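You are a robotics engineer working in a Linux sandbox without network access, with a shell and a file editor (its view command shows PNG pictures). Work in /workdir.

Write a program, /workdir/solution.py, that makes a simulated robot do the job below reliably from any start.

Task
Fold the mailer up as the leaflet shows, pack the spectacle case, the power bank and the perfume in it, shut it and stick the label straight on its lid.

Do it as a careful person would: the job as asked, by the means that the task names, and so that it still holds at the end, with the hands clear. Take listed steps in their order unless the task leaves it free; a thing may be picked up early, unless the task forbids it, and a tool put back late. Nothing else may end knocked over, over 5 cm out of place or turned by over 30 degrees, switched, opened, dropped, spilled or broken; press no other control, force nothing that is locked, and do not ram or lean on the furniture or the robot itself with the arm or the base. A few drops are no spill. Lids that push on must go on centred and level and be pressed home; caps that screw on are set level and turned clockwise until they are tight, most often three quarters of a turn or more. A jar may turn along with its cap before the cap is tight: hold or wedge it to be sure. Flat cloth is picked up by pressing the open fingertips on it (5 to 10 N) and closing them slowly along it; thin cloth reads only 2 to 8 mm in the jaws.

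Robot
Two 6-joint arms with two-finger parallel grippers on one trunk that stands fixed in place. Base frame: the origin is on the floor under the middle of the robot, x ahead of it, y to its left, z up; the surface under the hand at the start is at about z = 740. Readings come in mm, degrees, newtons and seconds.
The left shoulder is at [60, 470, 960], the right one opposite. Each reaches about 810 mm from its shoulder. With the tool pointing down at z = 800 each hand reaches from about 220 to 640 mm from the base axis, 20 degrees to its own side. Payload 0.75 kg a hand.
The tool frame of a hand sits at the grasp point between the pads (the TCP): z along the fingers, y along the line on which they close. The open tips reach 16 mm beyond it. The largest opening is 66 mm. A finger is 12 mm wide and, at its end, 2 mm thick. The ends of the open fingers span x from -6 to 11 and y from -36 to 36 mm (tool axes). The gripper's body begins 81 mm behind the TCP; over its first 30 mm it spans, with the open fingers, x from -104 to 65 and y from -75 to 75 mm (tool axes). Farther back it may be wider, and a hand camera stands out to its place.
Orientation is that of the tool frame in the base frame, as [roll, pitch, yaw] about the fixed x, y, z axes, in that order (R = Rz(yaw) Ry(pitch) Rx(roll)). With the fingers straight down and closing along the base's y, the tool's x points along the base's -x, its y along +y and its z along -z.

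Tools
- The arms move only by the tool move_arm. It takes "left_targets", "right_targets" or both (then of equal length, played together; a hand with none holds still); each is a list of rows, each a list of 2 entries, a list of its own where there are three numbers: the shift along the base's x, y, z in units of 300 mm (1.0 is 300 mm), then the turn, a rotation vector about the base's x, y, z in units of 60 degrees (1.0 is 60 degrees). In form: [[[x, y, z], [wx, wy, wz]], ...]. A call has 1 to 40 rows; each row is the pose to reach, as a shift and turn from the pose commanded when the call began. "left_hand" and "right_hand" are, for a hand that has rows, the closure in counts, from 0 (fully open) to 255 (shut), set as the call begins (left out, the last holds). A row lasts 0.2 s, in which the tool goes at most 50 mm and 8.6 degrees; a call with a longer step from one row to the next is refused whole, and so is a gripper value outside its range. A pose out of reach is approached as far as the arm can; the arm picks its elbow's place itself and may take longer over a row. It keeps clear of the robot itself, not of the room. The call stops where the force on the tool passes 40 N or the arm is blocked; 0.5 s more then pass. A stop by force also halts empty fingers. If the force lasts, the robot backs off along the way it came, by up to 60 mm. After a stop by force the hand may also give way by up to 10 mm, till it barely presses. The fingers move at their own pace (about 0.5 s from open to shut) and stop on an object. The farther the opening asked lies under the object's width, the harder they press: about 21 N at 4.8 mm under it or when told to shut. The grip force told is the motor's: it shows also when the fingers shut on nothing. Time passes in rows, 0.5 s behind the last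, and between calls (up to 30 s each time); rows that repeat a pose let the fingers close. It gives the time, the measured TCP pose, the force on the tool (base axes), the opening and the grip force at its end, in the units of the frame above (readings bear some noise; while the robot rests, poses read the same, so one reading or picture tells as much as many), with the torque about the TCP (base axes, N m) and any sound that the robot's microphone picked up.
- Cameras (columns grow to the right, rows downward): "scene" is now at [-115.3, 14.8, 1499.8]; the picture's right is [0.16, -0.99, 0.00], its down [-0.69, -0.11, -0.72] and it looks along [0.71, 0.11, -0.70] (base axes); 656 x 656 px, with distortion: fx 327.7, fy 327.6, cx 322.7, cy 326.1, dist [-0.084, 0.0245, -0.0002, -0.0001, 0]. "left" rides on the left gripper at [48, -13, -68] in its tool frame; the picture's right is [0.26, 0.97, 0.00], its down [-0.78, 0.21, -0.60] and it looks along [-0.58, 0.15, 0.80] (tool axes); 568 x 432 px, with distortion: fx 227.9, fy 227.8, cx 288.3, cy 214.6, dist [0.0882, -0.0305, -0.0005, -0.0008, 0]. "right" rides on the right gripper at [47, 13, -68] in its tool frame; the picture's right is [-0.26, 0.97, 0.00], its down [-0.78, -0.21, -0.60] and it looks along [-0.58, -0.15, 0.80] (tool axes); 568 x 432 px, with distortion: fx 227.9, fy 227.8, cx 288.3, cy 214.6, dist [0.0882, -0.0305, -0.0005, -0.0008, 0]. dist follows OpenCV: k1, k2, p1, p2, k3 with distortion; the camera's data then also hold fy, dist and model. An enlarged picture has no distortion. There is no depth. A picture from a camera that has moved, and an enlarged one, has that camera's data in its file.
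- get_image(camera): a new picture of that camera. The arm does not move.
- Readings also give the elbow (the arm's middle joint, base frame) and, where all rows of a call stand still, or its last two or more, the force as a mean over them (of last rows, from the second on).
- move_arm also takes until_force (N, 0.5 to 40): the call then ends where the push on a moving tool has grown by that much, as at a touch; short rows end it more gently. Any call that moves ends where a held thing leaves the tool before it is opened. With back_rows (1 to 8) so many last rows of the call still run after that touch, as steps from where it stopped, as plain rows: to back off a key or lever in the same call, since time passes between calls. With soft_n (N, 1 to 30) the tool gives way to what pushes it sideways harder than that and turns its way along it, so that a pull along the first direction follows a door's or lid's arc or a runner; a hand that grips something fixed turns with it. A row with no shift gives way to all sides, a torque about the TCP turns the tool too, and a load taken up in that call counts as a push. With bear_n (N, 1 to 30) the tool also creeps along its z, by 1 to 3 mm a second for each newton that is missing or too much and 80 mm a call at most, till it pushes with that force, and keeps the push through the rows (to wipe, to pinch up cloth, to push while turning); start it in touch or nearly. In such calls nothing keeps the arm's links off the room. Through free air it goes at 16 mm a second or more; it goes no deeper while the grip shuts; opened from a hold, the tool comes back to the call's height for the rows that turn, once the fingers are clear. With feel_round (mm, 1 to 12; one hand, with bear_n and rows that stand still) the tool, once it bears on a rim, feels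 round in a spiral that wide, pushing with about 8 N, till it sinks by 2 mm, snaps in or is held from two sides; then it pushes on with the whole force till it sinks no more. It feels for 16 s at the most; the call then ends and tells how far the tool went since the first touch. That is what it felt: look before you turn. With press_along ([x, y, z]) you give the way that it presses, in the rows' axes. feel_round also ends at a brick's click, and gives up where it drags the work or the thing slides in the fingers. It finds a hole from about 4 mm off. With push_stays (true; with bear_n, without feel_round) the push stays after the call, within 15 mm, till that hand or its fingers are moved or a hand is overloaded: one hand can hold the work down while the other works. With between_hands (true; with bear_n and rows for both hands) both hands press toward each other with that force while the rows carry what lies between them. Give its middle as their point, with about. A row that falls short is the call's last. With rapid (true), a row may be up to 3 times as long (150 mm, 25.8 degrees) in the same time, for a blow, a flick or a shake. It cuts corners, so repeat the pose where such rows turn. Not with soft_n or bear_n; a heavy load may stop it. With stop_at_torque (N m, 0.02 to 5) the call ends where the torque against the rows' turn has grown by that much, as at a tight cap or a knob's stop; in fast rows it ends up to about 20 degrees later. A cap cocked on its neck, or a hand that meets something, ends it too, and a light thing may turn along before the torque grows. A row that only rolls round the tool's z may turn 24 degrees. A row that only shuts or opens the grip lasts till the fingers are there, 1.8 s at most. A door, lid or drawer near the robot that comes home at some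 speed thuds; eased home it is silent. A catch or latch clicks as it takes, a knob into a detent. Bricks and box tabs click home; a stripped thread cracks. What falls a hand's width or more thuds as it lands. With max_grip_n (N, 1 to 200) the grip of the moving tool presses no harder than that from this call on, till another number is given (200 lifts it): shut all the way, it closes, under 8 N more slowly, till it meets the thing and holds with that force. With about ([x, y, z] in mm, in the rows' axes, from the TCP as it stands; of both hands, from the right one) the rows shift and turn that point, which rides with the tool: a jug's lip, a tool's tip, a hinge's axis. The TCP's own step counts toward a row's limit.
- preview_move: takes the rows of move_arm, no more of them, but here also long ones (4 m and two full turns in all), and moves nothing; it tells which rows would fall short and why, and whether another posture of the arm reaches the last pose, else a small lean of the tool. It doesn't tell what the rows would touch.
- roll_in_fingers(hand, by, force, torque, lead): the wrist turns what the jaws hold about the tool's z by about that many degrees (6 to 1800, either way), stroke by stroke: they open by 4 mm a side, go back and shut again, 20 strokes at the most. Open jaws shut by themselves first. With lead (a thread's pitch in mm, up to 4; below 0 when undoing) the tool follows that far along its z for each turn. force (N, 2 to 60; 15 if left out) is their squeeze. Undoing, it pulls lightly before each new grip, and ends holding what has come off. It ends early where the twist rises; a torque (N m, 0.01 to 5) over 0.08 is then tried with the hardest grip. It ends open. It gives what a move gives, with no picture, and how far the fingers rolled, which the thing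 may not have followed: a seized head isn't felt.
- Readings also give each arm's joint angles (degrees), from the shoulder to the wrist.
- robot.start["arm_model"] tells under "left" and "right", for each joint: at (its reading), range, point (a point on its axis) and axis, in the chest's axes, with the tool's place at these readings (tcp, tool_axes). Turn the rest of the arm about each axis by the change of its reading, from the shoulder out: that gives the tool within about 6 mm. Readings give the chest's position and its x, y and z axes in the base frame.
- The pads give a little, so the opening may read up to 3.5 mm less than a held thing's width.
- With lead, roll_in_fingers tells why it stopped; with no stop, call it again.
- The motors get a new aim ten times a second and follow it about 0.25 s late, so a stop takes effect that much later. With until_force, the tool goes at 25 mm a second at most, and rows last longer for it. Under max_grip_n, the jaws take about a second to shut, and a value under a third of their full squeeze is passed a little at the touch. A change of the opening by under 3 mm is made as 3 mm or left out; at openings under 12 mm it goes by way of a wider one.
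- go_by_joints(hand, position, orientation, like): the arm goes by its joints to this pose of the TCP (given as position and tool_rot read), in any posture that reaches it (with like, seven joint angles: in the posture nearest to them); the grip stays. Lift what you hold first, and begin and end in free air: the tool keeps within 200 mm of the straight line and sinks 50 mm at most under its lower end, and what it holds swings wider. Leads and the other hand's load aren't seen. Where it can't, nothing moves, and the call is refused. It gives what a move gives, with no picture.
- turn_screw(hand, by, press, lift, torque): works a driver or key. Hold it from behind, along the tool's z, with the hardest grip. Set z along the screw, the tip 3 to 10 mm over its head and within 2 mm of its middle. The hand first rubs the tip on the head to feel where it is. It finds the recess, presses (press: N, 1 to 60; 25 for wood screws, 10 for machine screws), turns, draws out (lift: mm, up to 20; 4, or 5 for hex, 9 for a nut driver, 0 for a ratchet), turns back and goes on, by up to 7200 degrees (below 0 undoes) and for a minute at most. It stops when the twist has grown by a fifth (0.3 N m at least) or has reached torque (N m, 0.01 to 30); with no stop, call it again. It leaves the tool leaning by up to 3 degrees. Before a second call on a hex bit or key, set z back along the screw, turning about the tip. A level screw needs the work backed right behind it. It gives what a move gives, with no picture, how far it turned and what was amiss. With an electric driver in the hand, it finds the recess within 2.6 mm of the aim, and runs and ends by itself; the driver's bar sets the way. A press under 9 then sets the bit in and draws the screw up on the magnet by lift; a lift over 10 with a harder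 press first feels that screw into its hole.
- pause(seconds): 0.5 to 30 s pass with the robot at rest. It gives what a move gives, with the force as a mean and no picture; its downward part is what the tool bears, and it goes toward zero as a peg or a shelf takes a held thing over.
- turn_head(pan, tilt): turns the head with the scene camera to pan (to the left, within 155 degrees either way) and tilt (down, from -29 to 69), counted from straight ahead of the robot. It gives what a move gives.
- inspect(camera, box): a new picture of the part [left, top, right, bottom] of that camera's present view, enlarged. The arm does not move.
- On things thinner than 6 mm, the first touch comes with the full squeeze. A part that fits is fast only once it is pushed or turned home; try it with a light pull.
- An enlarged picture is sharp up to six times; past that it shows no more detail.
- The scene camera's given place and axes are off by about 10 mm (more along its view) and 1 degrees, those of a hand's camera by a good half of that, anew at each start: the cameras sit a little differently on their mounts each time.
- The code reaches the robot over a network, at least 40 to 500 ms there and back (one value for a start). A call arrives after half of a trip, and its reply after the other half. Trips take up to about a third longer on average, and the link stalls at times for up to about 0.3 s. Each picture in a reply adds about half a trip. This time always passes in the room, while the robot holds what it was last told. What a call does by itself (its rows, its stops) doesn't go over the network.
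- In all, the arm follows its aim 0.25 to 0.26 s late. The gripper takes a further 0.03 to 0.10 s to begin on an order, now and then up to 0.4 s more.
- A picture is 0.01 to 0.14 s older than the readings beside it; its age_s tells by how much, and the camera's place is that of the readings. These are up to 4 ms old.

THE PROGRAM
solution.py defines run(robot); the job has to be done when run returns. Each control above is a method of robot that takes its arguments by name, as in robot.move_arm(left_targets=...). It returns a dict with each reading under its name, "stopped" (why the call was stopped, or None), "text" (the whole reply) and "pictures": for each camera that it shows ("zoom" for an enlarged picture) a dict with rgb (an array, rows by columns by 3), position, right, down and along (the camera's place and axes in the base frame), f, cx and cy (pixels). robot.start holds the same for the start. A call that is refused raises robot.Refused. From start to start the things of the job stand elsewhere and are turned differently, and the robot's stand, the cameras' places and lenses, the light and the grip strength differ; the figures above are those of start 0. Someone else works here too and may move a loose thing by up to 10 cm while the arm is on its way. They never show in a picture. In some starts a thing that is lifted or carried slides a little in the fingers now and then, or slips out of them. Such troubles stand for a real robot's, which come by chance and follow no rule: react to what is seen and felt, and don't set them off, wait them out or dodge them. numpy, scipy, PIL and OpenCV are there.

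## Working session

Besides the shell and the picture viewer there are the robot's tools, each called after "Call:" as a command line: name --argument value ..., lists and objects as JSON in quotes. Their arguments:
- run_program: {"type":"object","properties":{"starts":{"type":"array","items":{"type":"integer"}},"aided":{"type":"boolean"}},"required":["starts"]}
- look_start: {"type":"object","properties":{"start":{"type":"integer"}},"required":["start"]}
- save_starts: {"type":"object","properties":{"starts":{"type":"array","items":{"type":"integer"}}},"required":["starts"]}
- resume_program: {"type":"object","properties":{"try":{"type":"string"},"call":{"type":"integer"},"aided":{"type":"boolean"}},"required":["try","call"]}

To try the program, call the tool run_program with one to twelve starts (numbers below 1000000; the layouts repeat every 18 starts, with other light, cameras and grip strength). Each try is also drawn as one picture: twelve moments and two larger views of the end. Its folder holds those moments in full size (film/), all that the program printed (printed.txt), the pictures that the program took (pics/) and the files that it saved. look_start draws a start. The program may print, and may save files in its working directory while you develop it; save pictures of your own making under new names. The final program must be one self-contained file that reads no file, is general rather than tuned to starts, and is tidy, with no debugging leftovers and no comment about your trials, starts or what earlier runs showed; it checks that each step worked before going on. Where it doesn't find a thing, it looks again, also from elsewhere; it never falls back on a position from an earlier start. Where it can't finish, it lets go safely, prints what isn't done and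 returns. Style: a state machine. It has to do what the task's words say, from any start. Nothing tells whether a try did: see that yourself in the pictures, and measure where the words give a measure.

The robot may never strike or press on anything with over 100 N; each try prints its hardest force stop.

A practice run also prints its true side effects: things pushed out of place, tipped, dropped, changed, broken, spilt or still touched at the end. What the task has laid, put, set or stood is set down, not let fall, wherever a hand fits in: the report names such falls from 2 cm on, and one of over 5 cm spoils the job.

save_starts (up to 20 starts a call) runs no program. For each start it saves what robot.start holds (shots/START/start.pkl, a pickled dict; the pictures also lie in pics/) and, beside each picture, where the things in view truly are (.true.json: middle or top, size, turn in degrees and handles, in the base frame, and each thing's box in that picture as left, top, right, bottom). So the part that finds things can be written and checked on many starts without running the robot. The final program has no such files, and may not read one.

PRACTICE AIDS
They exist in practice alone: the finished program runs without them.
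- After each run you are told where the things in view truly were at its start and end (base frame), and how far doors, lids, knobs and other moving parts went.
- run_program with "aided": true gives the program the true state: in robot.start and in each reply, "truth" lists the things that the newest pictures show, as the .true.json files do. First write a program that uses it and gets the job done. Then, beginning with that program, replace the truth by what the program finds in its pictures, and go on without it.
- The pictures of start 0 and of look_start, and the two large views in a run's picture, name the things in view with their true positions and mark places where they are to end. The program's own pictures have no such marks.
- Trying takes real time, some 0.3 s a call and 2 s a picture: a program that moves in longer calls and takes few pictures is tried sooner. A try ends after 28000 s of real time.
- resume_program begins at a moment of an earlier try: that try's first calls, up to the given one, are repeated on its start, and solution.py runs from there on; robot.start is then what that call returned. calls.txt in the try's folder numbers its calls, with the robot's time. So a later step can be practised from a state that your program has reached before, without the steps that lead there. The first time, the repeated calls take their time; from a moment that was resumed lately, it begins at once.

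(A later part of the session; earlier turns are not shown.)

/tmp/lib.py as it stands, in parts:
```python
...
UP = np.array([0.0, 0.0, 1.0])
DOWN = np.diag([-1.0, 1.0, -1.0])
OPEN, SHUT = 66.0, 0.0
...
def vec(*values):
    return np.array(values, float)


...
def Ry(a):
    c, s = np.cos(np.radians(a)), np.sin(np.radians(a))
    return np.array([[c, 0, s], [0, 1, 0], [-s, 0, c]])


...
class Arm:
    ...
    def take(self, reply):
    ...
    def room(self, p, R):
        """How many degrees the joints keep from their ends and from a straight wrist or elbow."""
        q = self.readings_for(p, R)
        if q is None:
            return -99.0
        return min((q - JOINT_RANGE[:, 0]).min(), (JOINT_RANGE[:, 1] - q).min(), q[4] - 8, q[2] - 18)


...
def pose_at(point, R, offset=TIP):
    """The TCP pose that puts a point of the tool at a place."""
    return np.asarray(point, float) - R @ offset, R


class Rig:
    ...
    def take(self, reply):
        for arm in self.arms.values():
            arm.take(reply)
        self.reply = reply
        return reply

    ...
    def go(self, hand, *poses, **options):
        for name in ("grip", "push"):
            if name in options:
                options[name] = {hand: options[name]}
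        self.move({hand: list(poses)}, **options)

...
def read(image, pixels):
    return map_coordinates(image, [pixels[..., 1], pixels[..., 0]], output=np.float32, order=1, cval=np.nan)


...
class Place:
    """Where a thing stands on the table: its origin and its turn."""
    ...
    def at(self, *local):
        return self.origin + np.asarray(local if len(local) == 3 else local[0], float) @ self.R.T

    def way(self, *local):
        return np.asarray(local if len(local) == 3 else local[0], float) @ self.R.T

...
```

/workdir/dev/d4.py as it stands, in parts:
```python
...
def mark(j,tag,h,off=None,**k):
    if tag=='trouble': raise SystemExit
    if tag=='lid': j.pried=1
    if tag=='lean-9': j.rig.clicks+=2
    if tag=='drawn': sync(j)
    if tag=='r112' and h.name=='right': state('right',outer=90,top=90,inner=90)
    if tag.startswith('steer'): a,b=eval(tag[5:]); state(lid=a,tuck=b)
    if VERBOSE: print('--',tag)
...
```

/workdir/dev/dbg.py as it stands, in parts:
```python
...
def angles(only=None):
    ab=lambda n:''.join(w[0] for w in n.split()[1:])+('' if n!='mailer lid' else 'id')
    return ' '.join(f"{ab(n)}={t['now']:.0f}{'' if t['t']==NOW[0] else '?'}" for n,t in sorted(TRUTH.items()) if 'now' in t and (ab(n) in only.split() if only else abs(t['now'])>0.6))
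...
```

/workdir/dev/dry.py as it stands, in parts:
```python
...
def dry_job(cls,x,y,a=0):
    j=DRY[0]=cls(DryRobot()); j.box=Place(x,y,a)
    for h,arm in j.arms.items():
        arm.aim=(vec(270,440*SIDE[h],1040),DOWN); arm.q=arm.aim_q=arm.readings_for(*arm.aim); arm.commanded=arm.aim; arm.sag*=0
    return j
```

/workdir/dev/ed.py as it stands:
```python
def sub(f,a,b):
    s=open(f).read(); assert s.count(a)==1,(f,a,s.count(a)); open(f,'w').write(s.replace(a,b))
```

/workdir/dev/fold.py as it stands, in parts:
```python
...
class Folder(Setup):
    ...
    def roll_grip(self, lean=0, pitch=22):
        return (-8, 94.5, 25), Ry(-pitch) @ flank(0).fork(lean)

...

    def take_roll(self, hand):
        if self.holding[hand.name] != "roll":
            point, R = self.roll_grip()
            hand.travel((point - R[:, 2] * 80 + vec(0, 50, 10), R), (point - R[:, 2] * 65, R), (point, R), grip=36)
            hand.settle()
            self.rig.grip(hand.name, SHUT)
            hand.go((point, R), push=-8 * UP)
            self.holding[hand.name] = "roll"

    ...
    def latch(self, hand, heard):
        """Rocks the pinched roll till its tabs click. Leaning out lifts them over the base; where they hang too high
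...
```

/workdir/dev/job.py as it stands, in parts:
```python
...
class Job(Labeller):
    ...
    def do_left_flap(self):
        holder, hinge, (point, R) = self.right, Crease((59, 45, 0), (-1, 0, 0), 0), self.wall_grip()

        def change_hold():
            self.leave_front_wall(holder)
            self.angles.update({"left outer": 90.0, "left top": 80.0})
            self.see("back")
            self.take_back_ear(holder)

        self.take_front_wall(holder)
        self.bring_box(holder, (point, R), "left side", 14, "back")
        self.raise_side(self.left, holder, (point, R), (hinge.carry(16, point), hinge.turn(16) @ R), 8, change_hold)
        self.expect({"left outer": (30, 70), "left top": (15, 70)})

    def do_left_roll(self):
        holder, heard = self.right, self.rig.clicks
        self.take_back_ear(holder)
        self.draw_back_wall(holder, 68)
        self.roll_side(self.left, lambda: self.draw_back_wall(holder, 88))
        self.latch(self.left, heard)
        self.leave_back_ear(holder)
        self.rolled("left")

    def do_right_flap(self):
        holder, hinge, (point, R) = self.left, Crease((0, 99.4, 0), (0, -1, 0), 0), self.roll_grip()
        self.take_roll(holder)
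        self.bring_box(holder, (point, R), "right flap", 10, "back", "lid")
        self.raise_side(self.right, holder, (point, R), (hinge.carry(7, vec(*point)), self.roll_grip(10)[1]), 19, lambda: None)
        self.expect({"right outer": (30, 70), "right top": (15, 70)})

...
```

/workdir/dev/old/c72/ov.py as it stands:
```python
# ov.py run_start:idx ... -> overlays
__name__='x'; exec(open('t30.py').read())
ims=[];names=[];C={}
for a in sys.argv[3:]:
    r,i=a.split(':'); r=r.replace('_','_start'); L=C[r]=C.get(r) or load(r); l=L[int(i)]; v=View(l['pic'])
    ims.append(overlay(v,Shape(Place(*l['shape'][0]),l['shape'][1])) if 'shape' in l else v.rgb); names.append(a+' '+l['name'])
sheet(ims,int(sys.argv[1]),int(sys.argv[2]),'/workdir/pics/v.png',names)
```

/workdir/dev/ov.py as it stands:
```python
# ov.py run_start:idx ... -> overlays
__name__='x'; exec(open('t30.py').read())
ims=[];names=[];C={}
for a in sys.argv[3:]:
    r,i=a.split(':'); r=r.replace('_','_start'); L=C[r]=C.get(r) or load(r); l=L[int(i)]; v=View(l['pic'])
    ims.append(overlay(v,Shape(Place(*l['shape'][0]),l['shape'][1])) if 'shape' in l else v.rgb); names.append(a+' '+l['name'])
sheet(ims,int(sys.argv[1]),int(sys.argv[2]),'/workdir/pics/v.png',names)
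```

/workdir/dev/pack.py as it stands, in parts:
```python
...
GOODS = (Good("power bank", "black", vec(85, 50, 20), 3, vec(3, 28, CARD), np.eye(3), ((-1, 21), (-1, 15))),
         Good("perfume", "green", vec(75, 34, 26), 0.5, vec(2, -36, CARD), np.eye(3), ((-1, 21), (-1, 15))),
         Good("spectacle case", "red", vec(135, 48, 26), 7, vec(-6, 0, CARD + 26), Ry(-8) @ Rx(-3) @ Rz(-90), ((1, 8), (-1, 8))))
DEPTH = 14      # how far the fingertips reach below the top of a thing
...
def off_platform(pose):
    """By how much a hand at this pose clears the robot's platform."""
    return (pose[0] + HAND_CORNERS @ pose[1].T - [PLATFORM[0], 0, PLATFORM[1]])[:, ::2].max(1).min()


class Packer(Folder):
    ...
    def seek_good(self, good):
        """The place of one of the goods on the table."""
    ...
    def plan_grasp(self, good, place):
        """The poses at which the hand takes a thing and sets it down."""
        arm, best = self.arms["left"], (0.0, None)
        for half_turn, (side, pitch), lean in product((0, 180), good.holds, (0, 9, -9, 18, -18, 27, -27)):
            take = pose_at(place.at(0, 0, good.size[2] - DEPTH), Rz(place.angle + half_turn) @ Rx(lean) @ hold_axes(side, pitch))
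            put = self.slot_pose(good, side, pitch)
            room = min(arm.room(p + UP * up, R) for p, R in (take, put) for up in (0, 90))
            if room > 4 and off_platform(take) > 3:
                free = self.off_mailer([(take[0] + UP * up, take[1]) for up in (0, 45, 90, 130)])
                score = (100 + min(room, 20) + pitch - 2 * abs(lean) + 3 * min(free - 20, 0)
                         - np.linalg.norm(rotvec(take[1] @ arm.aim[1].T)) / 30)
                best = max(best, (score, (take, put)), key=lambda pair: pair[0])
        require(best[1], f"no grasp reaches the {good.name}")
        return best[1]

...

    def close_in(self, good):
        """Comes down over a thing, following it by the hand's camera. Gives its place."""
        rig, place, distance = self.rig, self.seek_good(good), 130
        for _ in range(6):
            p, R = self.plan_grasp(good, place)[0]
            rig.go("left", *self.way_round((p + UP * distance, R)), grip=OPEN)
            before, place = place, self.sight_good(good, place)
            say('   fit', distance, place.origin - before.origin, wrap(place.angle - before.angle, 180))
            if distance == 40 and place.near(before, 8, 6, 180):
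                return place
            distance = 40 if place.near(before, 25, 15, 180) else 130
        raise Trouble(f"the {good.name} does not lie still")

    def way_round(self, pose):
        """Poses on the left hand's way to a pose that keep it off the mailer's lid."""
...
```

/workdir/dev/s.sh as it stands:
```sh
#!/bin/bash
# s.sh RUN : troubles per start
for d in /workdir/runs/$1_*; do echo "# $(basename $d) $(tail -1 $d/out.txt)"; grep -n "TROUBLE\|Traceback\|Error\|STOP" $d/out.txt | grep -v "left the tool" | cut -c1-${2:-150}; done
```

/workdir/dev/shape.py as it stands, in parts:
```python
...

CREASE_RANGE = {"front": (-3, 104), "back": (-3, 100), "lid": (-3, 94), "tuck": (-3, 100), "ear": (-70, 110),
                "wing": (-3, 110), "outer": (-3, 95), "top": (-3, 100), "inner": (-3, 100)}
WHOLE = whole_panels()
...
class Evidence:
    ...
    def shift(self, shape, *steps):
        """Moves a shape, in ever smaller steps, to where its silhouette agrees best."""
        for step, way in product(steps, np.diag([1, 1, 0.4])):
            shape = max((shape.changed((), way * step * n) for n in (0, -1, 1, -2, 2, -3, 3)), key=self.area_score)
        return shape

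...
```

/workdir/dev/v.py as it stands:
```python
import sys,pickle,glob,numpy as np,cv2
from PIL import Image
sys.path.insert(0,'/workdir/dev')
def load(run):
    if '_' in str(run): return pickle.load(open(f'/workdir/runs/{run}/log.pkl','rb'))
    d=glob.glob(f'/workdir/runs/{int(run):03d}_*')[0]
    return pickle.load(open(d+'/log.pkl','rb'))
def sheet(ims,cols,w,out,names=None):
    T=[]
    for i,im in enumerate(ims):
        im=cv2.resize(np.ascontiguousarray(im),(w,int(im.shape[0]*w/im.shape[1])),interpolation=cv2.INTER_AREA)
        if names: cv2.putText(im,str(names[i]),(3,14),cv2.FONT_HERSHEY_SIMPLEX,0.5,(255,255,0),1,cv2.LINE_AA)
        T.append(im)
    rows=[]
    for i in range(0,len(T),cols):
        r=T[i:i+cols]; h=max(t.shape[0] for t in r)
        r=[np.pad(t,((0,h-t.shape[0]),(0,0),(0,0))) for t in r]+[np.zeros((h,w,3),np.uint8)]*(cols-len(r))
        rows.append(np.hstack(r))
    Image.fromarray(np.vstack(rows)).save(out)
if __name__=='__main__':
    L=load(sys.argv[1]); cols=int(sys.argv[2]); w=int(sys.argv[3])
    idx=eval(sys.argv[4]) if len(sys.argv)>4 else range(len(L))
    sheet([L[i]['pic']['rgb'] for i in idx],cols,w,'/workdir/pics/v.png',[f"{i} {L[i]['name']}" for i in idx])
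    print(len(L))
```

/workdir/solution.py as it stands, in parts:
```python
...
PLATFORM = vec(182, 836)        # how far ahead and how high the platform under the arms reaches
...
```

```bash
cd /workdir/dev; ./s.sh 081 | cut -c1-200; echo; awk '/pack the perfume/{f=1} f' ../runs/081_start3/out.txt | grep -v "## check" | sed 's/[a-z]*=[-0-9]*? //g' | cut -c1-170; echo; awk '/raise the right flap/{f=1} f' ../runs/081_start16/out.txt | grep -v "## check"| sed 's/[a-z]*=[-0-9]*? //g' | cut -c1-200
```

```text
# 081_start0 real 1495 robot 969.9 calls 637
# 081_start10 real 1503 robot 958.4 calls 634
# 081_start11 real 1772 robot 1125.4 calls 732
# 081_start16 real 1338 robot 833.6 calls 473
141:TROUBLE roll the right wall: the right wall's tabs do not click
160:   STOP 460 stopped in row 2 (right hand): the force on the tool passed its limit at 44 N (the readings are from after the stop); the commanded po
161:TROUBLE roll the right wall: stopped in row 2 (right hand): the force on the tool passed its limit at 44 N (the readings are from after the stop);
# 081_start17 real 1733 robot 1111.2 calls 678
# 081_start3 real 1073 robot 739.3 calls 515
188:TROUBLE pack the spectacle case: a finger came down on the spectacle case
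201:TROUBLE pack the spectacle case: a finger came down on the spectacle case
# 081_start7 real 1770 robot 1131.1 calls 706
55:   STOP 216 stopped in row 2 (left hand): the force on the tool passed its limit at 44 N (the readings are from after the stop); the commanded pose
56:TROUBLE raise the front wall: stopped in row 2 (left hand): the force on the tool passed its limit at 44 N (the readings are from after the stop); 
# 081_start8 real 1887 robot 1239.5 calls 669

## 18 pack the perfume 634.8 fw=90 lid=6 rbe=90 rfe=90 riw=100 row=90 rwt=80
   seek perfume None 1.0 [318.7 365.2 740. ] 173.0
   sight left 1.0
   fit 130 [-2.  5.  0.] -1.2
   sight left 1.0
   fit 40 [0.4 0.3 0. ] 0.1
   down [-1.7  1.  -1.5] [ 0.9 -0.7  1.5]
   down [-1.8  0.7 -1.7] [0.7 0.8 1.8]
   down [-2.   0.4 -1. ] [0.4 0.6 2.6]
   gripped l [-60.8 350.1  12. ] F [ 1.4 -1.2  4.4] g 33.4
   over 74 l [  0.4 -36.3  87.7] F [-1.4  1.9 -1.7] g 33.4 bw=89 fw=90 lid=6 rbe=90 rfe=90 riw=100 row=90 rwt=80 [383.  20.   0.] t 0
   set 75 l [  2.8 -35.5  15.1] F [-2.   1.4  9.6] g 33.6 bw=89 fw=90 lfe=90 liw=99 lid=6 rbe=90 rfe=90 riw=100 row=90 rwt=80 [383.  19.   0.] t 0
   see 76 [382.1  20.2   0.2] [-0.9  1.2  0.2] 0.005 lid=6/6 tilt 0
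   packed 0.6
   aside 0.1
## 19 pack the spectacle case 682.5 fw=90 lid=6 rbe=90 rfe=90 riw=100 row=90 rwt=80
   seek spectacle case None 0.8 [216.3 352.5 740. ] 78.8
   sight left 0.9
   fit 130 [-1.2  8.2  0. ] -1.2
   sight left 0.9
   fit 40 [1.  0.4 0. ] -1.3
   down [ 2.2 -0.7 -1.6] [0.  0.5 2. ]
   down [ 2.8 -1.5 -0.6] [ 0.7 -0.2  1.7]
   down [ 2.  -1.3 -4.5] [-0.4  2.  20.6]
TROUBLE pack the spectacle case: a finger came down on the spectacle case
   trouble 80 l [-167.1  343.2   16.5] F [-0.4  2.  20.6] g 63.6 lfe=90 low=90 lwt=80 rbe=90 rfe=90 riw=100 row=90 rwt=80 [383.  19.   0.] t 0
   see 81 [382.1  20.1   0.2] [-0.9  1.1  0.2] 0.005 lid=6/6? tilt 0
## 20 pack the spectacle case 711.2 lbe=90 lfe=90 liw=99 llw=9 low=90 lwt=80 row=90 rwt=80
   seek spectacle case None 0.8 [216.6 353.9 740. ] 79.5
   sight left 0.9
   fit 130 [-1.8  8.3  0. ] -2.0
   sight left 0.9
   fit 40 [-0.4 -4.7  0. ] 1.5
   down [-2.   0.1 -1.8] [ 0.8 -1.   1.1]
   down [-1.1 -0.2 -1. ] [-0.6 -0.7  2.1]
   down [-1.9 -0.2 -4.4] [-1.1  2.9 22. ]
TROUBLE pack the spectacle case: a finger came down on the spectacle case
   trouble 85 l [-165.3  337.2   16.4] F [-1.1  2.9 22. ] g 63.5 lfe=90 low=90 lwt=80 rbe=90 rfe=90 riw=100 row=90 rwt=80 [383.  19.   0.] t 0
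END pack the spectacle case lbe=90 lfe=90 liw=99 llw=9 low=90 lwt=80 row=90 rwt=80
real 1073 robot 739.3 calls 515

## 13 raise the right flap 648.2 fw=89 lbe=90 lfe=90 liw=99 llw=7 low=90 lwt=81 rbe=86 rfe=87
   see 57 [392.8 122.5  16.3] [2.8 0.5 0.9] 0.000 back=89/90 lid=8/6 tilt 1
   under r [-10.3 212.8  11.8] F [ 0.1  0.  -2. ] g 65.8
   down r [ -9.6 213.1  13. ] F [ 0.9  0.2 -1.8] g 66.0
   curled 58 r [17.8 88.8 75.2] F [-8.  16.3 13.4] g 66.0 lbe=90 lfe=90 liw=98 low=90 lwt=82 rfe=107 riw=-2 rlw=-2 row=91 rwt=14 [399. 132.  20.] t 0
   see 59 [398.4 127.7  17.1] [ 4.4 -0.3  0.4] 0.009 right outer=40/91? right top=16/14? tilt 0
## 14 roll the right wall 683.3 bw=89 fw=89 lbe=90 lfe=90 liw=98 llw=7 low=90 lwt=82 riw=-1 rlw=-2 rwt=14?
   see 60 [394.6  78.9  16.8] [ 3.6 -0.1  0.3] 0.001 right outer=44/91? right top=2/14? tilt 0
   r112 r [-11.7 106.1 105.4] F [-3.1  1.8  1.5] g 65.8
   r97 r [-12.6  74.   98.9] F [-4.   1.7  0.7] g 66.0
   r84 r [-10.6  59.   89. ] F [-6.3  4.3  7.2] g 66.0
   r72 61 r [-10.   85.4  73.1] F [-2.7  4.   7.1] g 65.8 lbe=90 lfe=90 liw=98 low=90 lwt=82 rbe=88 rfe=88 riw=-15 row=72 rwt=-12 [390.  79.  17.] t 0
   r80 r [-8.7 62.8 82.7] F [-3.4  3.7  7.4] g 65.8
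   roll r [-4.5 77.4 61.7] F [-0.8  1.5  1.4] g 50.9
   roll r [-2.  76.7 58.1] F [-3.6  4.6 17.6] g 43.4
   roll r [ 1.9 85.  54.7] F [-9.7  9.6 21.8] g 32.2
   roll r [ 6.1 90.9 54.3] F [-5.7  6.  26.3] g 19.9
   squeezed 62 r [ 7.1 93.4 57.9] F [ 0.6  2.2 17.8] g 2.2 lbe=90 lfe=90 liw=97 low=90 lwt=83 rbe=91 rfe=91 riw=5 row=90 [392.  81.  18.] t 0
   lean9 r [ 6.9 94.7 57.8] F [-2.6  4.9 19.1] g 3.3
   lean0 r [ 7.1 93.8 57.9] F [-12.9  11.9  28.9] g 2.4
   lean-9 r [ 8.  93.6 57.9] F [-2.2  5.1 30.2] g 3.0
   lean0 r [ 7.9 95.4 57.7] F [ 3.6 -0.4 25.1] g 2.2
   lean12 r [ 7.9 95.7 57.9] F [-4.1  5.2 19.2] g 3.4
   lean0 r [ 8.3 93.1 58.1] F [-7.7  9.2 26.8] g 2.2
   lean-9 r [ 8.6 93.4 58. ] F [-7.4  9.4 31.4] g 3.1
   lean0 r [ 8.4 95.  58. ] F [ 2.   0.8 26.1] g 2.2
   lean12 r [ 8.  96.6 57.8] F [-1.3  5.4 20.2] g 3.3
   lean0 r [ 8.2 93.3 58.2] F [-6.9  8.  25.7] g 2.2
   lean-9 r [ 8.2 93.4 58.2] F [-4.9  8.3 31. ] g 3.1
   lean0 r [ 8.3 95.2 57.9] F [ 3.2 -0.5 26.9] g 2.2
TROUBLE roll the right wall: the right wall's tabs do not click
   trouble 63 l [-10.2  97.   24.6] F [ 0.  -0.5 19.9] g 8.5 lbe=90 lfe=90 liw=97 low=90 lwt=83 rbe=89 rfe=89 riw=5 row=88 [393.  82.  18.] t 0
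   see 64 [383.6 119.8  15. ] [ 3.6 -0.2  0.6] 0.004 right outer=48/50? right top=4/1? right inner=0/3? tilt 0
## 15 roll the right wall 766.3 bw=88 lbe=90 lfe=90 liw=96 llw=7 low=90 lwt=83 lid=7 rwt=1?
   see 65 [389.2  74.8  16.4] [ 3.2 -0.2  0.9] 0.002 right outer=47/50? right top=6/1? tilt 0
   r112 r [-10.2 108.4 104. ] F [-2.9  0.8  1.4] g 65.8
   r97 r [-12.9  75.8  96.8] F [-2.8  1.6  1. ] g 65.8
   r84 r [-8.5 61.1 88.5] F [-6.1  5.7  8.7] g 66.0
   r72 66 r [-8.2 89.4 71. ] F [-1.3  3.1  6.2] g 65.8 lbe=90 lfe=90 liw=97 low=90 lwt=83 rbe=87 rfe=88 riw=-13 row=70 rwt=-12 [386.  75.  16.] t 0
   r80 r [-7.5 63.1 82.2] F [-2.5  4.   5.9] g 65.8
   roll r [ 1.8 86.6 61. ] F [2.9 2.7 6.9] g 50.9
   roll r [ 5.1 80.  60.3] F [-0.7  3.5 17.9] g 43.2
   roll r [ 7.5 86.6 56.6] F [-7.6  9.  23.6] g 32.2
   roll r [11.8 96.4 55.1] F [-12.6  14.9  27.4] g 19.9
   squeezed 67 r [14.8 99.  60.9] F [ 5.5  0.2 19.7] g 3.4 lbe=90 lfe=90 liw=97 low=90 lwt=84 rbe=89 rfe=89 riw=11 row=84 rwt=2 [387.  78.  17.] t 0
   lean9 r [ 14.4 102.9  60.4] F [-0.1  5.7 22.9] g 2.2
   lean0 r [14.1 97.  61.2] F [-2.7  8.3 28.2] g 2.5
   lean-9 r [ 14.6 106.7  59.4] F [-12.3  15.7  33.6] g 5.2
   STOP 460 stopped in row 2 (right hand): the force on the tool passed its limit at 44 N (the readings are from after the stop); the commanded pose is now the measured one
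TROUBLE roll the right wall: stopped in row 2 (right hand): the force on the tool passed its limit at 44 N (the readings are from after the stop); the commanded pose is now the measured one
   trouble 68 l [-8.7 98.1 23.6] F [-1.6  2.3  5. ] g 8.2 lbe=90 lfe=90 liw=97 low=90 lwt=84 rbe=88 rfe=89 riw=10 row=78 rwt=13 [387.  79.  17.] t 0
END roll the right wall fw=89 lbe=90 lfe=90 liw=96 llw=7 low=90 lwt=83 lid=7 rwt=1?
real 1338 robot 833.6 calls 473
```

```bash
cd /workdir/dev && python3 ov.py 3 600 081_16:57 081_16:58 081_16:59 081_16:61 081_3:79 081_3:80; cd ../runs; for d in 07[6-9]_start* 081_start*; do awk '/raise the right flap/{f=1} /roll the right/{f=0} f' $d/out.txt | grep -E "curled|see.*lid" | head -2 | sed 's/[a-z]*=[-0-9]*? //g; s/see.*back/back/; s/l[a-z][a-z]=[-0-9]* //g' | tr '\n' ' ' | cut -c1-190 | sed "s/^/$d /"; echo; done | grep curled
```

```text
076_start2    back=87/87 lid=6/5 tilt 0    curled 51 r [-6.7 60.6 65.9] F [-3.8  3.1  2.9] g 65.1 fw=89 rfe=90 riw=11 row=90 rwt=81 [391. 140.  15.] t 0 
076_start9    back=85/86 lid=9/7 tilt 0    curled 54 r [-8.  58.4 64.5] F [-2.3  3.8  3.5] g 65.9 fw=89 rfe=90 riw=10 row=90 rwt=90 [382. 124.  14.] t 0 
077_start11    back=90/90 lid=7/6 tilt 0    curled 53 r [-7.2 62.3 64. ] F [-4.7  4.1  3.7] g 65.2 fw=89 rfe=90 riw=10 row=90 rwt=88 [391. 123.  15.] t 0 
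077_start6    back=89/90 lid=6/5 tilt 0    curled 50 r [-0.5 64.  72.8] F [-5.   6.9  8.8] g 65.6 rfe=90 riw=10 row=90 rwt=78 [387. 116.  12.] t 0 
078_start1    back=89/89 lid=7/7 tilt 0    curled 53 r [-7.4 60.9 62.9] F [-3.6  3.6  3.2] g 65.6 fw=90 rfe=90 riw=11 row=90 rwt=86 [392. 130.  15.] t 0 
078_start10    back=85/86 lid=7/5 tilt 0    curled 49 r [-9.4 61.  63.4] F [-4.   3.6  3.3] g 65.9 fw=90 rfe=90 riw=10 row=90 rwt=93 [373. 119.  14.] t 0 
078_start13    back=88/89 lid=8/6 tilt 0    curled 52 r [ 1.7 59.2 75.1] F [-3.7  6.3 10.1] g 66.0 rfe=90 riw=10 row=90 rwt=77 [388. 113.  13.] t 0 
078_start14    back=88/89 lid=8/6 tilt 0    curled 54 r [-10.7  61.9  64.6] F [-2.4  1.9  2.5] g 65.5 fw=89 rfe=90 riw=10 row=90 rwt=95 [384. 132.  15.] t 0 
078_start15    back=88/88 lid=8/7 tilt 0    curled 58 r [-5.9 61.4 67.2] F [-3.3  5.7  5.6] g 66.0 rfe=90 riw=11 row=90 rwt=83 [392. 123.  15.] t 0 
079_start12    back=85/86 lid=9/7 tilt 0    curled 59 r [-6.5 61.6 66. ] F [-3.   3.8  3.8] g 65.5 fw=88 rfe=90 riw=10 row=90 rwt=86 [383. 120.  15.] t 0 
079_start13    back=85/86 lid=8/5 tilt 0    curled 51 r [-2.  61.7 66.6] F [-4.3  6.   6.3] g 65.7 rfe=90 riw=10 row=90 rwt=91 [380. 121.  14.] t 0 
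079_start4    back=88/88 lid=6/7 tilt 0    curled 55 r [-9.7 59.7 62.5] F [-4.7  5.6  3.5] g 66.0 fw=90 rfe=90 riw=11 row=90 rwt=88 [397. 136.  15.] t 0 
079_start9    back=88/89 lid=8/6 tilt 0    curled 55 r [-2.  64.1 66.8] F [-3.1  5.8  5.3] g 65.5 fw=90 rfe=90 riw=11 row=90 rwt=90 [380. 122.  15.] t 0 
081_start0    back=89/90 lid=7/5 tilt 0    curled 51 r [-3.2 63.  72.5] F [-6.6  7.1  8.1] g 65.6 rfe=90 riw=10 row=90 rwt=77 [396. 123.  14.] t 0 
081_start10    back=85/86 lid=8/6 tilt 0    curled 51 r [ 2.4 63.9 76.4] F [-4.7  6.8 10.6] g 65.3 rfe=90 riw=10 row=90 rwt=74 [375. 112.  13.] t 0 
081_start11    back=90/90 lid=7/6 tilt 0    curled 59 r [-7.3 64.  65.9] F [-5.4  4.8  3.9] g 66.0 fw=90 rfe=90 riw=11 row=90 rwt=85 [393. 127.  15.] t 0 
081_start16    back=89/90 lid=8/6 tilt 1    curled 58 r [17.8 88.8 75.2] F [-8.  16.3 13.4] g 66.0 rfe=107 riw=-2 rlw=-2 row=91 rwt=14 [399. 132.  20.] t 0 
081_start17    back=89/89 lid=7/6 tilt 0    curled 56 r [-11.   58.5  66.8] F [-4.9  3.4  3.9] g 65.8 fw=88 rfe=90 riw=11 row=90 rwt=84 [399. 141.  15.] t 0 
081_start3    back=85/86 lid=10/6 tilt 0    curled 54 r [-7.3 65.2 65.5] F [-3.8  3.2  4. ] g 65.5 fw=90 rfe=90 riw=10 row=90 rwt=89 [391. 119.  16.] t 0 
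081_start7    back=86/87 lid=8/6 tilt 0    curled 58 r [-8.7 59.4 64.5] F [-3.   4.7  3.1] g 65.9 fw=89 rfe=90 riw=10 row=90 rwt=89 [397. 131.  15.] t 0 
081_start8    back=88/88 lid=8/6 tilt 0    curled 56 r [-6.6 61.5 66.6] F [-5.   4.6  5.3] g 65.8 fw=90 rfe=90 riw=10 row=90 rwt=90 [391. 123.  13.] t 0 
```

View /workdir/pics/v.png

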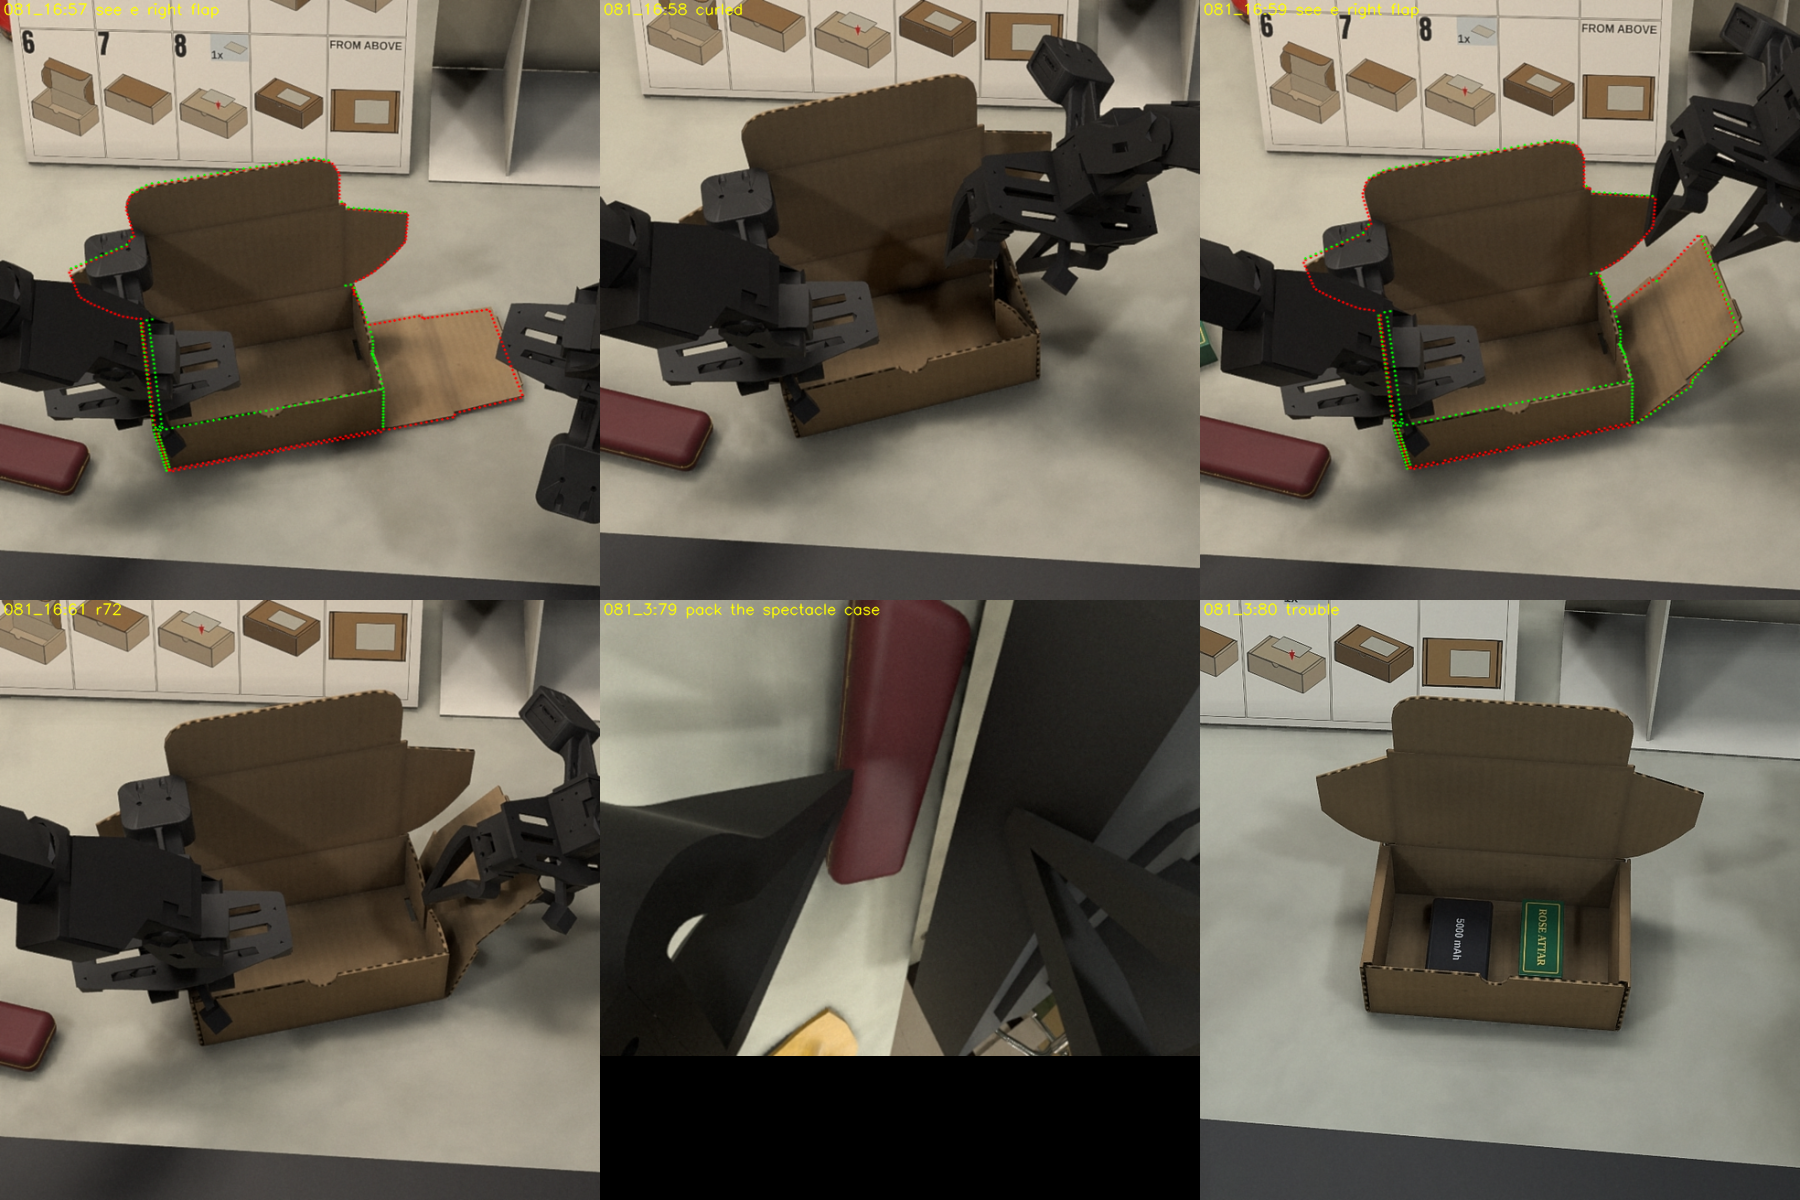

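```bash
cd /workdir/dev && cat lib.py | head -20; grep -n "PLATFORM *=" *.py; ls ../shots | tr '\n' ' '; cat > t45.py <<'E'
exec(open('lib.py').read()); exec(open('dry.py').read())
import json
j=dry_job(Job,380,20,0); j.angles.update({n:90. for n in WHOLE if n.split()[-1] in('front','back','ear','outer','top','inner')})
for s in range(18):
    T=json.load(open(glob.glob(f'../shots/{s}/**/*scene*.true.json',recursive=True)[0])); T=T if isinstance(T,list) else T.get('things',T)
    out=[]
    for g in GOODS:
        t=[x for x in T if x['name']==g.name]
        if not t: out.append('-'); continue
        t=t[0]; pl=Place(t['centre'][0],t['centre'][1],t['yaw'])
        try:
            (p,R),put=j.plan_grasp(g,pl); out.append(f"{g.name[:5]} {pl.origin[:2].round()} lean {np.degrees(np.arcsin(R[2,1])):.0f} plat {off_platform((p,R)):.0f}")
        except Trouble as e: out.append(str(e))
    print(s,' | '.join(out))
E
python3 t45.py; cd ../runs; grep -hE "see.*outer=.*top=" 07[6-9]_start*/out.txt 081*/out.txt | grep -v inner | sed 's/.*\] 0\.[0-9]* //; s/ tilt.*//; s/\/[-0-9]*?*//g; s/left /l/g; s/right /r/g; s/outer//; s/top//' | sort | tr '\n' ';'
```

```text
exec(''.join(open('/workdir/dev/'+f).read() for f in 'core.py see.py model.py goods.py shape.py hand.py job0.py fold.py pack.py shut.py label.py job.py'.split()))
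import pickle,glob,sys,time
from v import load,sheet
np.set_printoptions(precision=1,suppress=True,linewidth=200)
def say(*a): print(*a)
def view_of(l):
    v=View(l['pic'])
    if l.get('mount') is not None: v.hand,v.mount,v.gap=l['cam'],l['mount'],l['gap'][l['cam']]
    return v
def draw(v,*sets,im=None):
    im=v.rgb.copy() if im is None else im
    for P,c in zip(sets,((255,0,0),(0,255,0),(0,128,255),(255,255,0))):
        for u in np.asarray(P).reshape(-1,2):
            if np.isfinite(u).all() and np.abs(u).max()<5000: cv2.circle(im,(int(u[0]*16),int(u[1]*16)),12,c,-1,cv2.LINE_AA,4)
    return im
goods.py:5:PLATFORM = vec(182, 836)        # how far ahead and how high the platform under the arms reaches
0 1 10 11 12 13 14 15 16 17 2 3 4 5 6 7 8 9 0 power [583. 444.] lean 0 plat 248 | perfu [444. 587.] lean 0 plat 204 | spect [397. 483.] lean 0 plat 160
1 power [488. 332.] lean 0 plat 265 | perfu [339. 470.] lean 0 plat 122 | spect [302. 358.] lean 0 plat 41
2 power [510. 309.] lean 0 plat 226 | perfu [420. 437.] lean 0 plat 201 | spect [277. 335.] lean 0 plat 33
3 power [442. 404.] lean 0 plat 222 | perfu [319. 371.] lean 0 plat 100 | spect [217. 361.] lean 27 plat 6
4 power [494. 305.] lean 0 plat 271 | perfu [409. 396.] lean 0 plat 180 | spect [262. 385.] lean 0 plat 8
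5 power [429. 335.] lean 0 plat 155 | perfu [271. 335.] lean 0 plat 11 | spect [339. 521.] lean 0 plat 78
6 power [581. 508.] lean 0 plat 262 | perfu [414. 356.] lean 0 plat 196 | spect [462. 477.] lean 0 plat 190
7 power [546. 279.] lean 0 plat 211 | perfu [550. 370.] lean 0 plat 294 | spect [409. 370.] lean 0 plat 145
8 power [522. 293.] lean 0 plat 193 | perfu [411. 292.] lean 0 plat 190 | spect [365. 404.] lean 0 plat 104
9 power [503. 293.] lean 0 plat 270 | perfu [396. 396.] lean 0 plat 143 | spect [258. 424.] lean 0 plat 6
10 power [524. 357.] lean 0 plat 277 | perfu [383. 372.] lean 0 plat 126 | spect [265. 437.] lean 0 plat 6
11 power [323. 476.] lean 0 plat 67 | perfu [502. 343.] lean 0 plat 264 | spect [306. 334.] lean 0 plat 43
12 power [377. 296.] lean 0 plat 94 | perfu [478. 317.] lean 0 plat 256 | spect [269. 399.] lean 0 plat 6
13 power [473. 287.] lean 0 plat 254 | perfu [461. 374.] lean 0 plat 225 | spect [337. 348.] lean 0 plat 82
14 power [389. 314.] lean 0 plat 104 | perfu [465. 435.] lean 0 plat 213 | spect [255. 351.] lean 0 plat 14
15 power [483. 304.] lean 0 plat 225 | perfu [530. 454.] lean 0 plat 302 | spect [297. 434.] lean 0 plat 38
16 power [329. 466.] lean 0 plat 112 | perfu [436. 431.] lean 0 plat 213 | spect [306. 339.] lean 0 plat 38
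17 power [475. 303.] lean 0 plat 228 | perfu [416. 458.] lean 0 plat 193 | spect [269. 387.] lean 0 plat 8
back=-13 l=94 l=51;back=-14 l=50 l=45;back=-4 l=42 l=40;back=-5 l=54 l=36;back=-5 l=56 l=32;back=100 l=38 l=46;back=2 l=59 l=32;back=30 l=47 l=39;back=33 l=50 l=98;back=34 l=46 l=44;back=34 l=48 l=40;back=35 l=44 l=41;back=35 l=45 l=44;back=35 l=46 l=40;back=35 l=46 l=43;back=35 l=47 l=44;back=36 l=47 l=41;back=5 l=64 l=30;l=46 l=98;l=49 l=55;l=50 l=55;l=50 l=62;l=51 l=60;l=52 l=40;l=52 l=50;l=52 l=52;l=52 l=53;l=52 l=53;l=52 l=53;l=52 l=54;l=52 l=54;l=52 l=54;l=53 l=51;l=54 l=38;l=55 l=103;r=40 r=16;r=41 r=44;r=42 r=43;r=42 r=43;r=42 r=45;r=44 r=2;r=44 r=37;r=44 r=38;r=44 r=39;r=44 r=43;r=44 r=45;r=44 r=46;r=45 r=37;r=45 r=38;r=45 r=40;r=45 r=41;r=45 r=42;r=45 r=44;r=45 r=45;r=45 r=45;r=45 r=46;r=46 r=31;r=46 r=34;r=46 r=39;r=46 r=40;r=46 r=41;r=46 r=42;r=46 r=42;r=46 r=42;r=46 r=43;r=46 r=44;r=46 r=44;r=46 r=45;r=46 r=47;r=47 r=36;r=47 r=41;r=47 r=41;r=47 r=42;r=47 r=42;r=47 r=44;r=47 r=47;r=47 r=6;r=48 r=45;
```

```bash
cd /workdir/dev && python3 - <<'E'
from ed import sub
sub('pack.py','''good.holds, (0, 9, -9, 18, -18, 27, -27)):''','''good.holds, (0, 9, -9, 18, -18)):''')
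sub('pack.py','''            if room > 4 and off_platform(take) > 3:''','''            if room > 4 and off_platform(take) > 3 and OPEN / 2 * abs(take[1][2, 1]) < good.size[2] - DEPTH:''')
sub('pack.py','''    def close_in(self, good):
        """Comes down over a thing, following it by the hand's camera. Gives its place."""
        rig, place, distance = self.rig, self.seek_good(good), 130
''','''    def draw_out(self, good, place):
        """Slides a thing away from the platform with the fingertips pressed on it."""
        rig, (p, R) = self.rig, pose_at(place.at(0, 0, good.size[2]), Ry(10) @ DOWN)
        rig.go("left", *self.way_round((p + UP * 130, R)), (p + UP * 10, R), grip=SHUT)
        rig.go("left", (p, R), step=4, push=-6 * UP)
        self.mark('drawing', self.left)
        rig.shift("left", vec(290 - place.origin[0], 0, 0), step=8, push=(3, 0, -6))
        rig.shift("left", UP * 6, step=6)
        rig.shift("left", UP * 124)

    def close_in(self, good):
        """Comes down over a thing, following it by the hand's camera. Gives its place."""
        rig, place, distance = self.rig, self.seek_good(good), 130
        if place.origin[0] < PLATFORM[0] + 64:
            self.draw_out(good, place)
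            place = self.seek_good(good)
''')
sub('fold.py','''    def take_roll(self, hand):''','''    def straighten_lid(self, hand):
        """Rocks the hand that pinches a roll back, so that its motor bends the lid out of the other side flap's way."""
        hand.go(self.roll_grip(0, 5), turn=4, rest=1, push=-8 * UP)
        self.mark('lid back', hand)
        hand.go(self.roll_grip(), turn=4, push=-8 * UP)
        self.angles["lid"] = 0.0

    def take_roll(self, hand):''')
sub('job.py','''        self.latch(self.left, heard)
''','''        self.latch(self.left, heard)
        self.straighten_lid(self.left)
''')
sub('job.py','"left top": (15, 70)','"left top": (24, 70)')
sub('job.py','"right top": (15, 70)','"right top": (24, 70)')
sub('shape.py','"lid": (-3, 94)','"lid": (-14, 94)')
E
grep -h -A3 "took ear" ../runs/081*/out.txt | grep -v "##" | sed 's/[a-z]*=[-0-9]*? //g' | grep took | cut -c1-120; grep -h -B1 "took ear" ../runs/081*/out.txt | grep see; cat > t46.py <<'E'
exec(open('lib.py').read()); exec(open('dry.py').read())
j=dry_job(Job,380,20,0); a=j.arms['left']
for x in (205,217,245):
  print([round(a.room(*pose_at(vec(x,y,z),Ry(10)@DOWN))) for y in (280,361,470,580) for z in (766,896)], off_platform(pose_at(vec(x,400,766),Ry(10)@DOWN)))
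E
python3 t46.py; python3 d4.py | grep -A8 -E "straighten"|head -12
```

```text
   took ear 46 r [48.4 97.6 38.9] F [-3.   4.8 -0.4] g 2.0 bw=33 fw=90 lfe=90 liw=32 low=90 lwt=71 rbe=89 rfe=86 [396.  
   took ear 46 r [48.5 98.2 36.9] F [0.9 0.7 2.8] g 1.9 bw=32 fw=90 lfe=90 liw=20 low=90 lwt=80 rbe=90 rfe=89 [378. -12.
   took ear 54 r [48.8 97.1 38.2] F [ 0.  -0.   1.5] g 2.0 bw=33 fw=90 lfe=90 liw=37 low=89 lwt=68 rbe=88 rfe=88 [390.  
   took ear 53 r [48.5 98.3 37.4] F [-1.6  2.  -0.8] g 1.9 bw=33 fw=90 lfe=89 liw=35 low=88 lwt=68 rbe=89 rfe=87 [388. -
   took ear 51 r [40.1 95.1 35.7] F [-0.9  1.2  1.4] g 1.7 fw=90 lbe=119 lfe=109 liw=9 low=91 lwt=72 rbe=89 rfe=86 [394.
   took ear 49 r [47.2 97.1 37. ] F [ 0.4 -0.6  0.3] g 2.1 bw=34 fw=90 lfe=90 liw=39 low=89 lwt=64 rbe=89 rfe=86 row=1 [
   took ear 53 r [47.1 95.9 37.9] F [ 1.9 -2.8  3.4] g 1.8 bw=33 fw=90 lfe=90 liw=46 low=90 lwt=66 rbe=88 rfe=86 [388. -
   took ear 51 r [46.4 98.5 39.6] F [ 1.9 -1.4 -1.1] g 1.8 bw=34 fw=91 lfe=89 liw=42 low=88 lwt=63 rbe=90 rfe=88 [390. -
   see 45 [389.4  39.6 -14.4] [-6.6  4.6  0.4] 0.000 back=34/34 tilt 0
   see 45 [390.8  -7.4 -15.7] [11.8  4.6  0.4] 0.004 back=34/32 tilt 0
   see 53 [390.9  -2.9 -15.6] [0.9 1.1 0.5] 0.004 back=34/34 tilt 0
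   see 52 [390.9  -6.9 -16.2] [1.9 1.1 0.5] 0.006 back=34/34 tilt 0
   see 50 [392.2 -37.1 -17.2] [-1.8  2.9  0.6] 0.001 back=48/46 tilt 0
   see 48 [385.8  -8.9 -15.9] [-2.2  0.1  0.2] 0.002 back=35/34 tilt 0
   see 52 [386.1 -20.1 -15.4] [-1.9 -0.1  0.4] 0.001 back=35/34 tilt 0
   see 50 [393.7 -17.6 -16.6] [2.7 4.4 0.9] 0.000 back=34/34 tilt 0
[28, 37, 18, 27, 12, 22, 18, 28] 3.931739382638966
[29, 38, 20, 29, 14, 24, 20, 29] 13.728990147259424
[32, 42, 25, 34, 20, 29, 25, 34] 16.132520777278273
straighten_lid:1466 l n=5 [-8. 94. 25.] [49. 43. 80. -3. 54. 35.] l.lid/block=-17 l.tuck/block=-10 l.inner/rail=-13 l.wing/block=-23
## raise the right flap
carry:1383 l n=8 [-8. 94. 25.] [ 52.  24. 120. -39.  33. 100.] l.lid/block=-3 l.tuck/block=3 l.inner/finger=-6 r.lid/block=-4 r.tuck/block=0
raise_side:1392 l n=4 [-8. 98. 25.] [ 49.  21. 128. -52.  19. 111.] l.inner/finger=-6
raise_side:1393 r n=30 [ -10. -212.   23.] [ 33.  46.  82.  44.  50. -11.] feeder=-0
raise_side:1402 r n=24 [-16. -30.  84.] [55. 46. 71. 30. 31. 12.] other=19
raise_side:1402 l n=24 [-8. 94. 25.] [ 52.  24. 120. -39.  33. 100.] other=17
## roll the right wall
carry:1383 l n=3 [-8. 95. 25.] [ 56.  29. 110. -35.  39.  99.] l.wing/block=1
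```

```bash
cd /workdir/dev && sed -n 44,66p ../runs/081_start7/out.txt | sed 's/[a-z]*=[-0-9]*? //g' | cut -c1-150; cd ../runs; for d in 0[5-9]*_start*; do awk '/pack the|take|gripped/{f=1} /wing/&&/##/{f=0} f' $d/out.txt 2>/dev/null | grep -E "left the tool|slipped" | head -1 | sed "s/^/$d /" | cut -c1-130; done; grep -h "pressed l" 081*/out.txt | grep -v tip | awk '{print $0}' | sed 's/.*F//' | cut -c1-22 | tr '\n' ' '
```

```text
   pry 2.9/7.7 3.4/-2.7 3.1/-2.9 4.0/-3.5 5.4/-3.6 8.0/-3.9 11.8/-4.3 14.7/-4.5 19.3/-6.2 23.9/-6.8 26.2/-6.8 31.3/-7.3 36.3/-8.2 42.1/-9.7
   pried 34 l [-94.3 -21.6  42.1] F [-8.7  4.4  2.8] g 66.1 bw=40 fw=55 lid=6 [413.   8.   1.] t 0
   see 35 [410.8   7.8   1.3] [-2.2 -0.2  0.5] 0.011 front=24/25 back=41/39 tilt 0
## checkpoint 6 206 306.9
## 6 raise the front wall 306.9 bw=39 fw=25 lid=6
   level 5.5 [-128.5   22.2    8. ]
   under l [-115.3   19.1   13.8] F [-1.2  3.2  1.7] g 65.9
   swept 36 l [-27.1  21.1  36.4] F [-8.5  5.7  7.6] g 66.1 bw=39 fw=139 lfe=-8 rfe=-8 [413.   8.   1.] t 0
   pressed l [-22.8  20.5  30.5] F [-6.5  9.5 21.2] g 65.5
   pressed l [-18.8  20.6  21.9] F [-6.6  5.6 24.3] g 65.3
   pressed l [-18.7  20.5  21.6] F [-6.5  7.8 27.4] g 65.3
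   STOP 216 stopped in row 2 (left hand): the force on the tool passed its limit at 44 N (the readings are from after the stop); the commanded pose is
TROUBLE raise the front wall: stopped in row 2 (left hand): the force on the tool passed its limit at 44 N (the readings are from after the stop); the
   trouble 37 l [13.6 20.6 34.3] F [-4.2  5.1  7.3] g 65.9 bw=39 fw=160 lfe=-75 rfe=-75 [414.   8.   1.] t 0
   see 38 [427.6   5.8  -4. ] [-1.4 -0.2  0.3] 0.019 front=54/92? back=41/39? tilt 0
## checkpoint 7 231 344.2
## 7 lift the front wall 344.2 lfe=-40 rfe=-40
   dragged [ 26.2 141.8   9. ] [ 24.8 139.6   6.4]
   see 39 [416.9  10.6  -2.4] [-2.1 -0.4 -0. ] 0.018 back=41/39? tilt 0
## checkpoint 8 240 356.6
## 8 raise the front wall 356.6 lfe=-40 rfe=-40
   under l [-110.9   23.1   19.9] F [-0.7 -1.2  1.9] g 66.1
   swept 40 l [-21.7  27.3  31.3] F [-5.2  4.3  3.9] g 66.1 bw=39 fw=149 lfe=-43 rfe=-43 [419.  11.  -2.] t 0
059_start5    STOP 505 stopped in row 3 (left hand): the held thing left the tool; the commanded pose is now the measured one
072_start3    STOP 435 stopped in row 6 (left hand): the held thing left the tool; the commanded pose is now the measured one
079_start13    STOP 434 stopped in row 5 (left hand): the held thing left the tool; the commanded pose is now the measured one
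081_start3    STOP 390 stopped in row 6 (left hand): the held thing left the tool; the commanded pose is now the measured one
 [-3.4  3.1 19. ] g 64  [-1.6  1.9 22.5] g 64  [-1.8  0.8 23.2] g 64  [-0.5  0.1 27.9] g 64  [ 0.4 -1.5 30.3] g 63  [-7.6 10.7 23.3] g 65  [-7.2  8.9 25.4] g 65  [-10.6  12.7  31.1] g  [-6.3  9.3 22.6] g 65  [-3.8  4.4 23.4] g 64  [-5.   5.8 28. ] g 64  [-7.   7.7 37.2] g 64  [-5.   7.  21.2] g 65  [-1.3  3.2 20.4] g 65  [-6.8  6.3 26. ] g 65  [-6.6  6.  33.7] g 65  [-4.9  6.4 21.4] g 65  [-4.1  2.7 21.5] g 65  [-4.4  5.7 27.7] g 65  [-6.9  7.  36.1] g 65  [-5.3  7.6 24.1] g 64  [-4.   4.4 21.7] g 64  [-6.8  8.  28.9] g 64  [-4.6  6.3 33.9] g 64  [-6.5  9.5 21.2] g 65  [-6.6  5.6 24.3] g 65  [-6.5  7.8 27.4] g 65  [-3.7  6.2 16.6] g 65  [-11.4  13.4  30.8] g  [-6.6  8.3 21.9] g 65  [-6.2  7.4 21.9] g 65  [-7.9  8.2 28.9] g 65 
```

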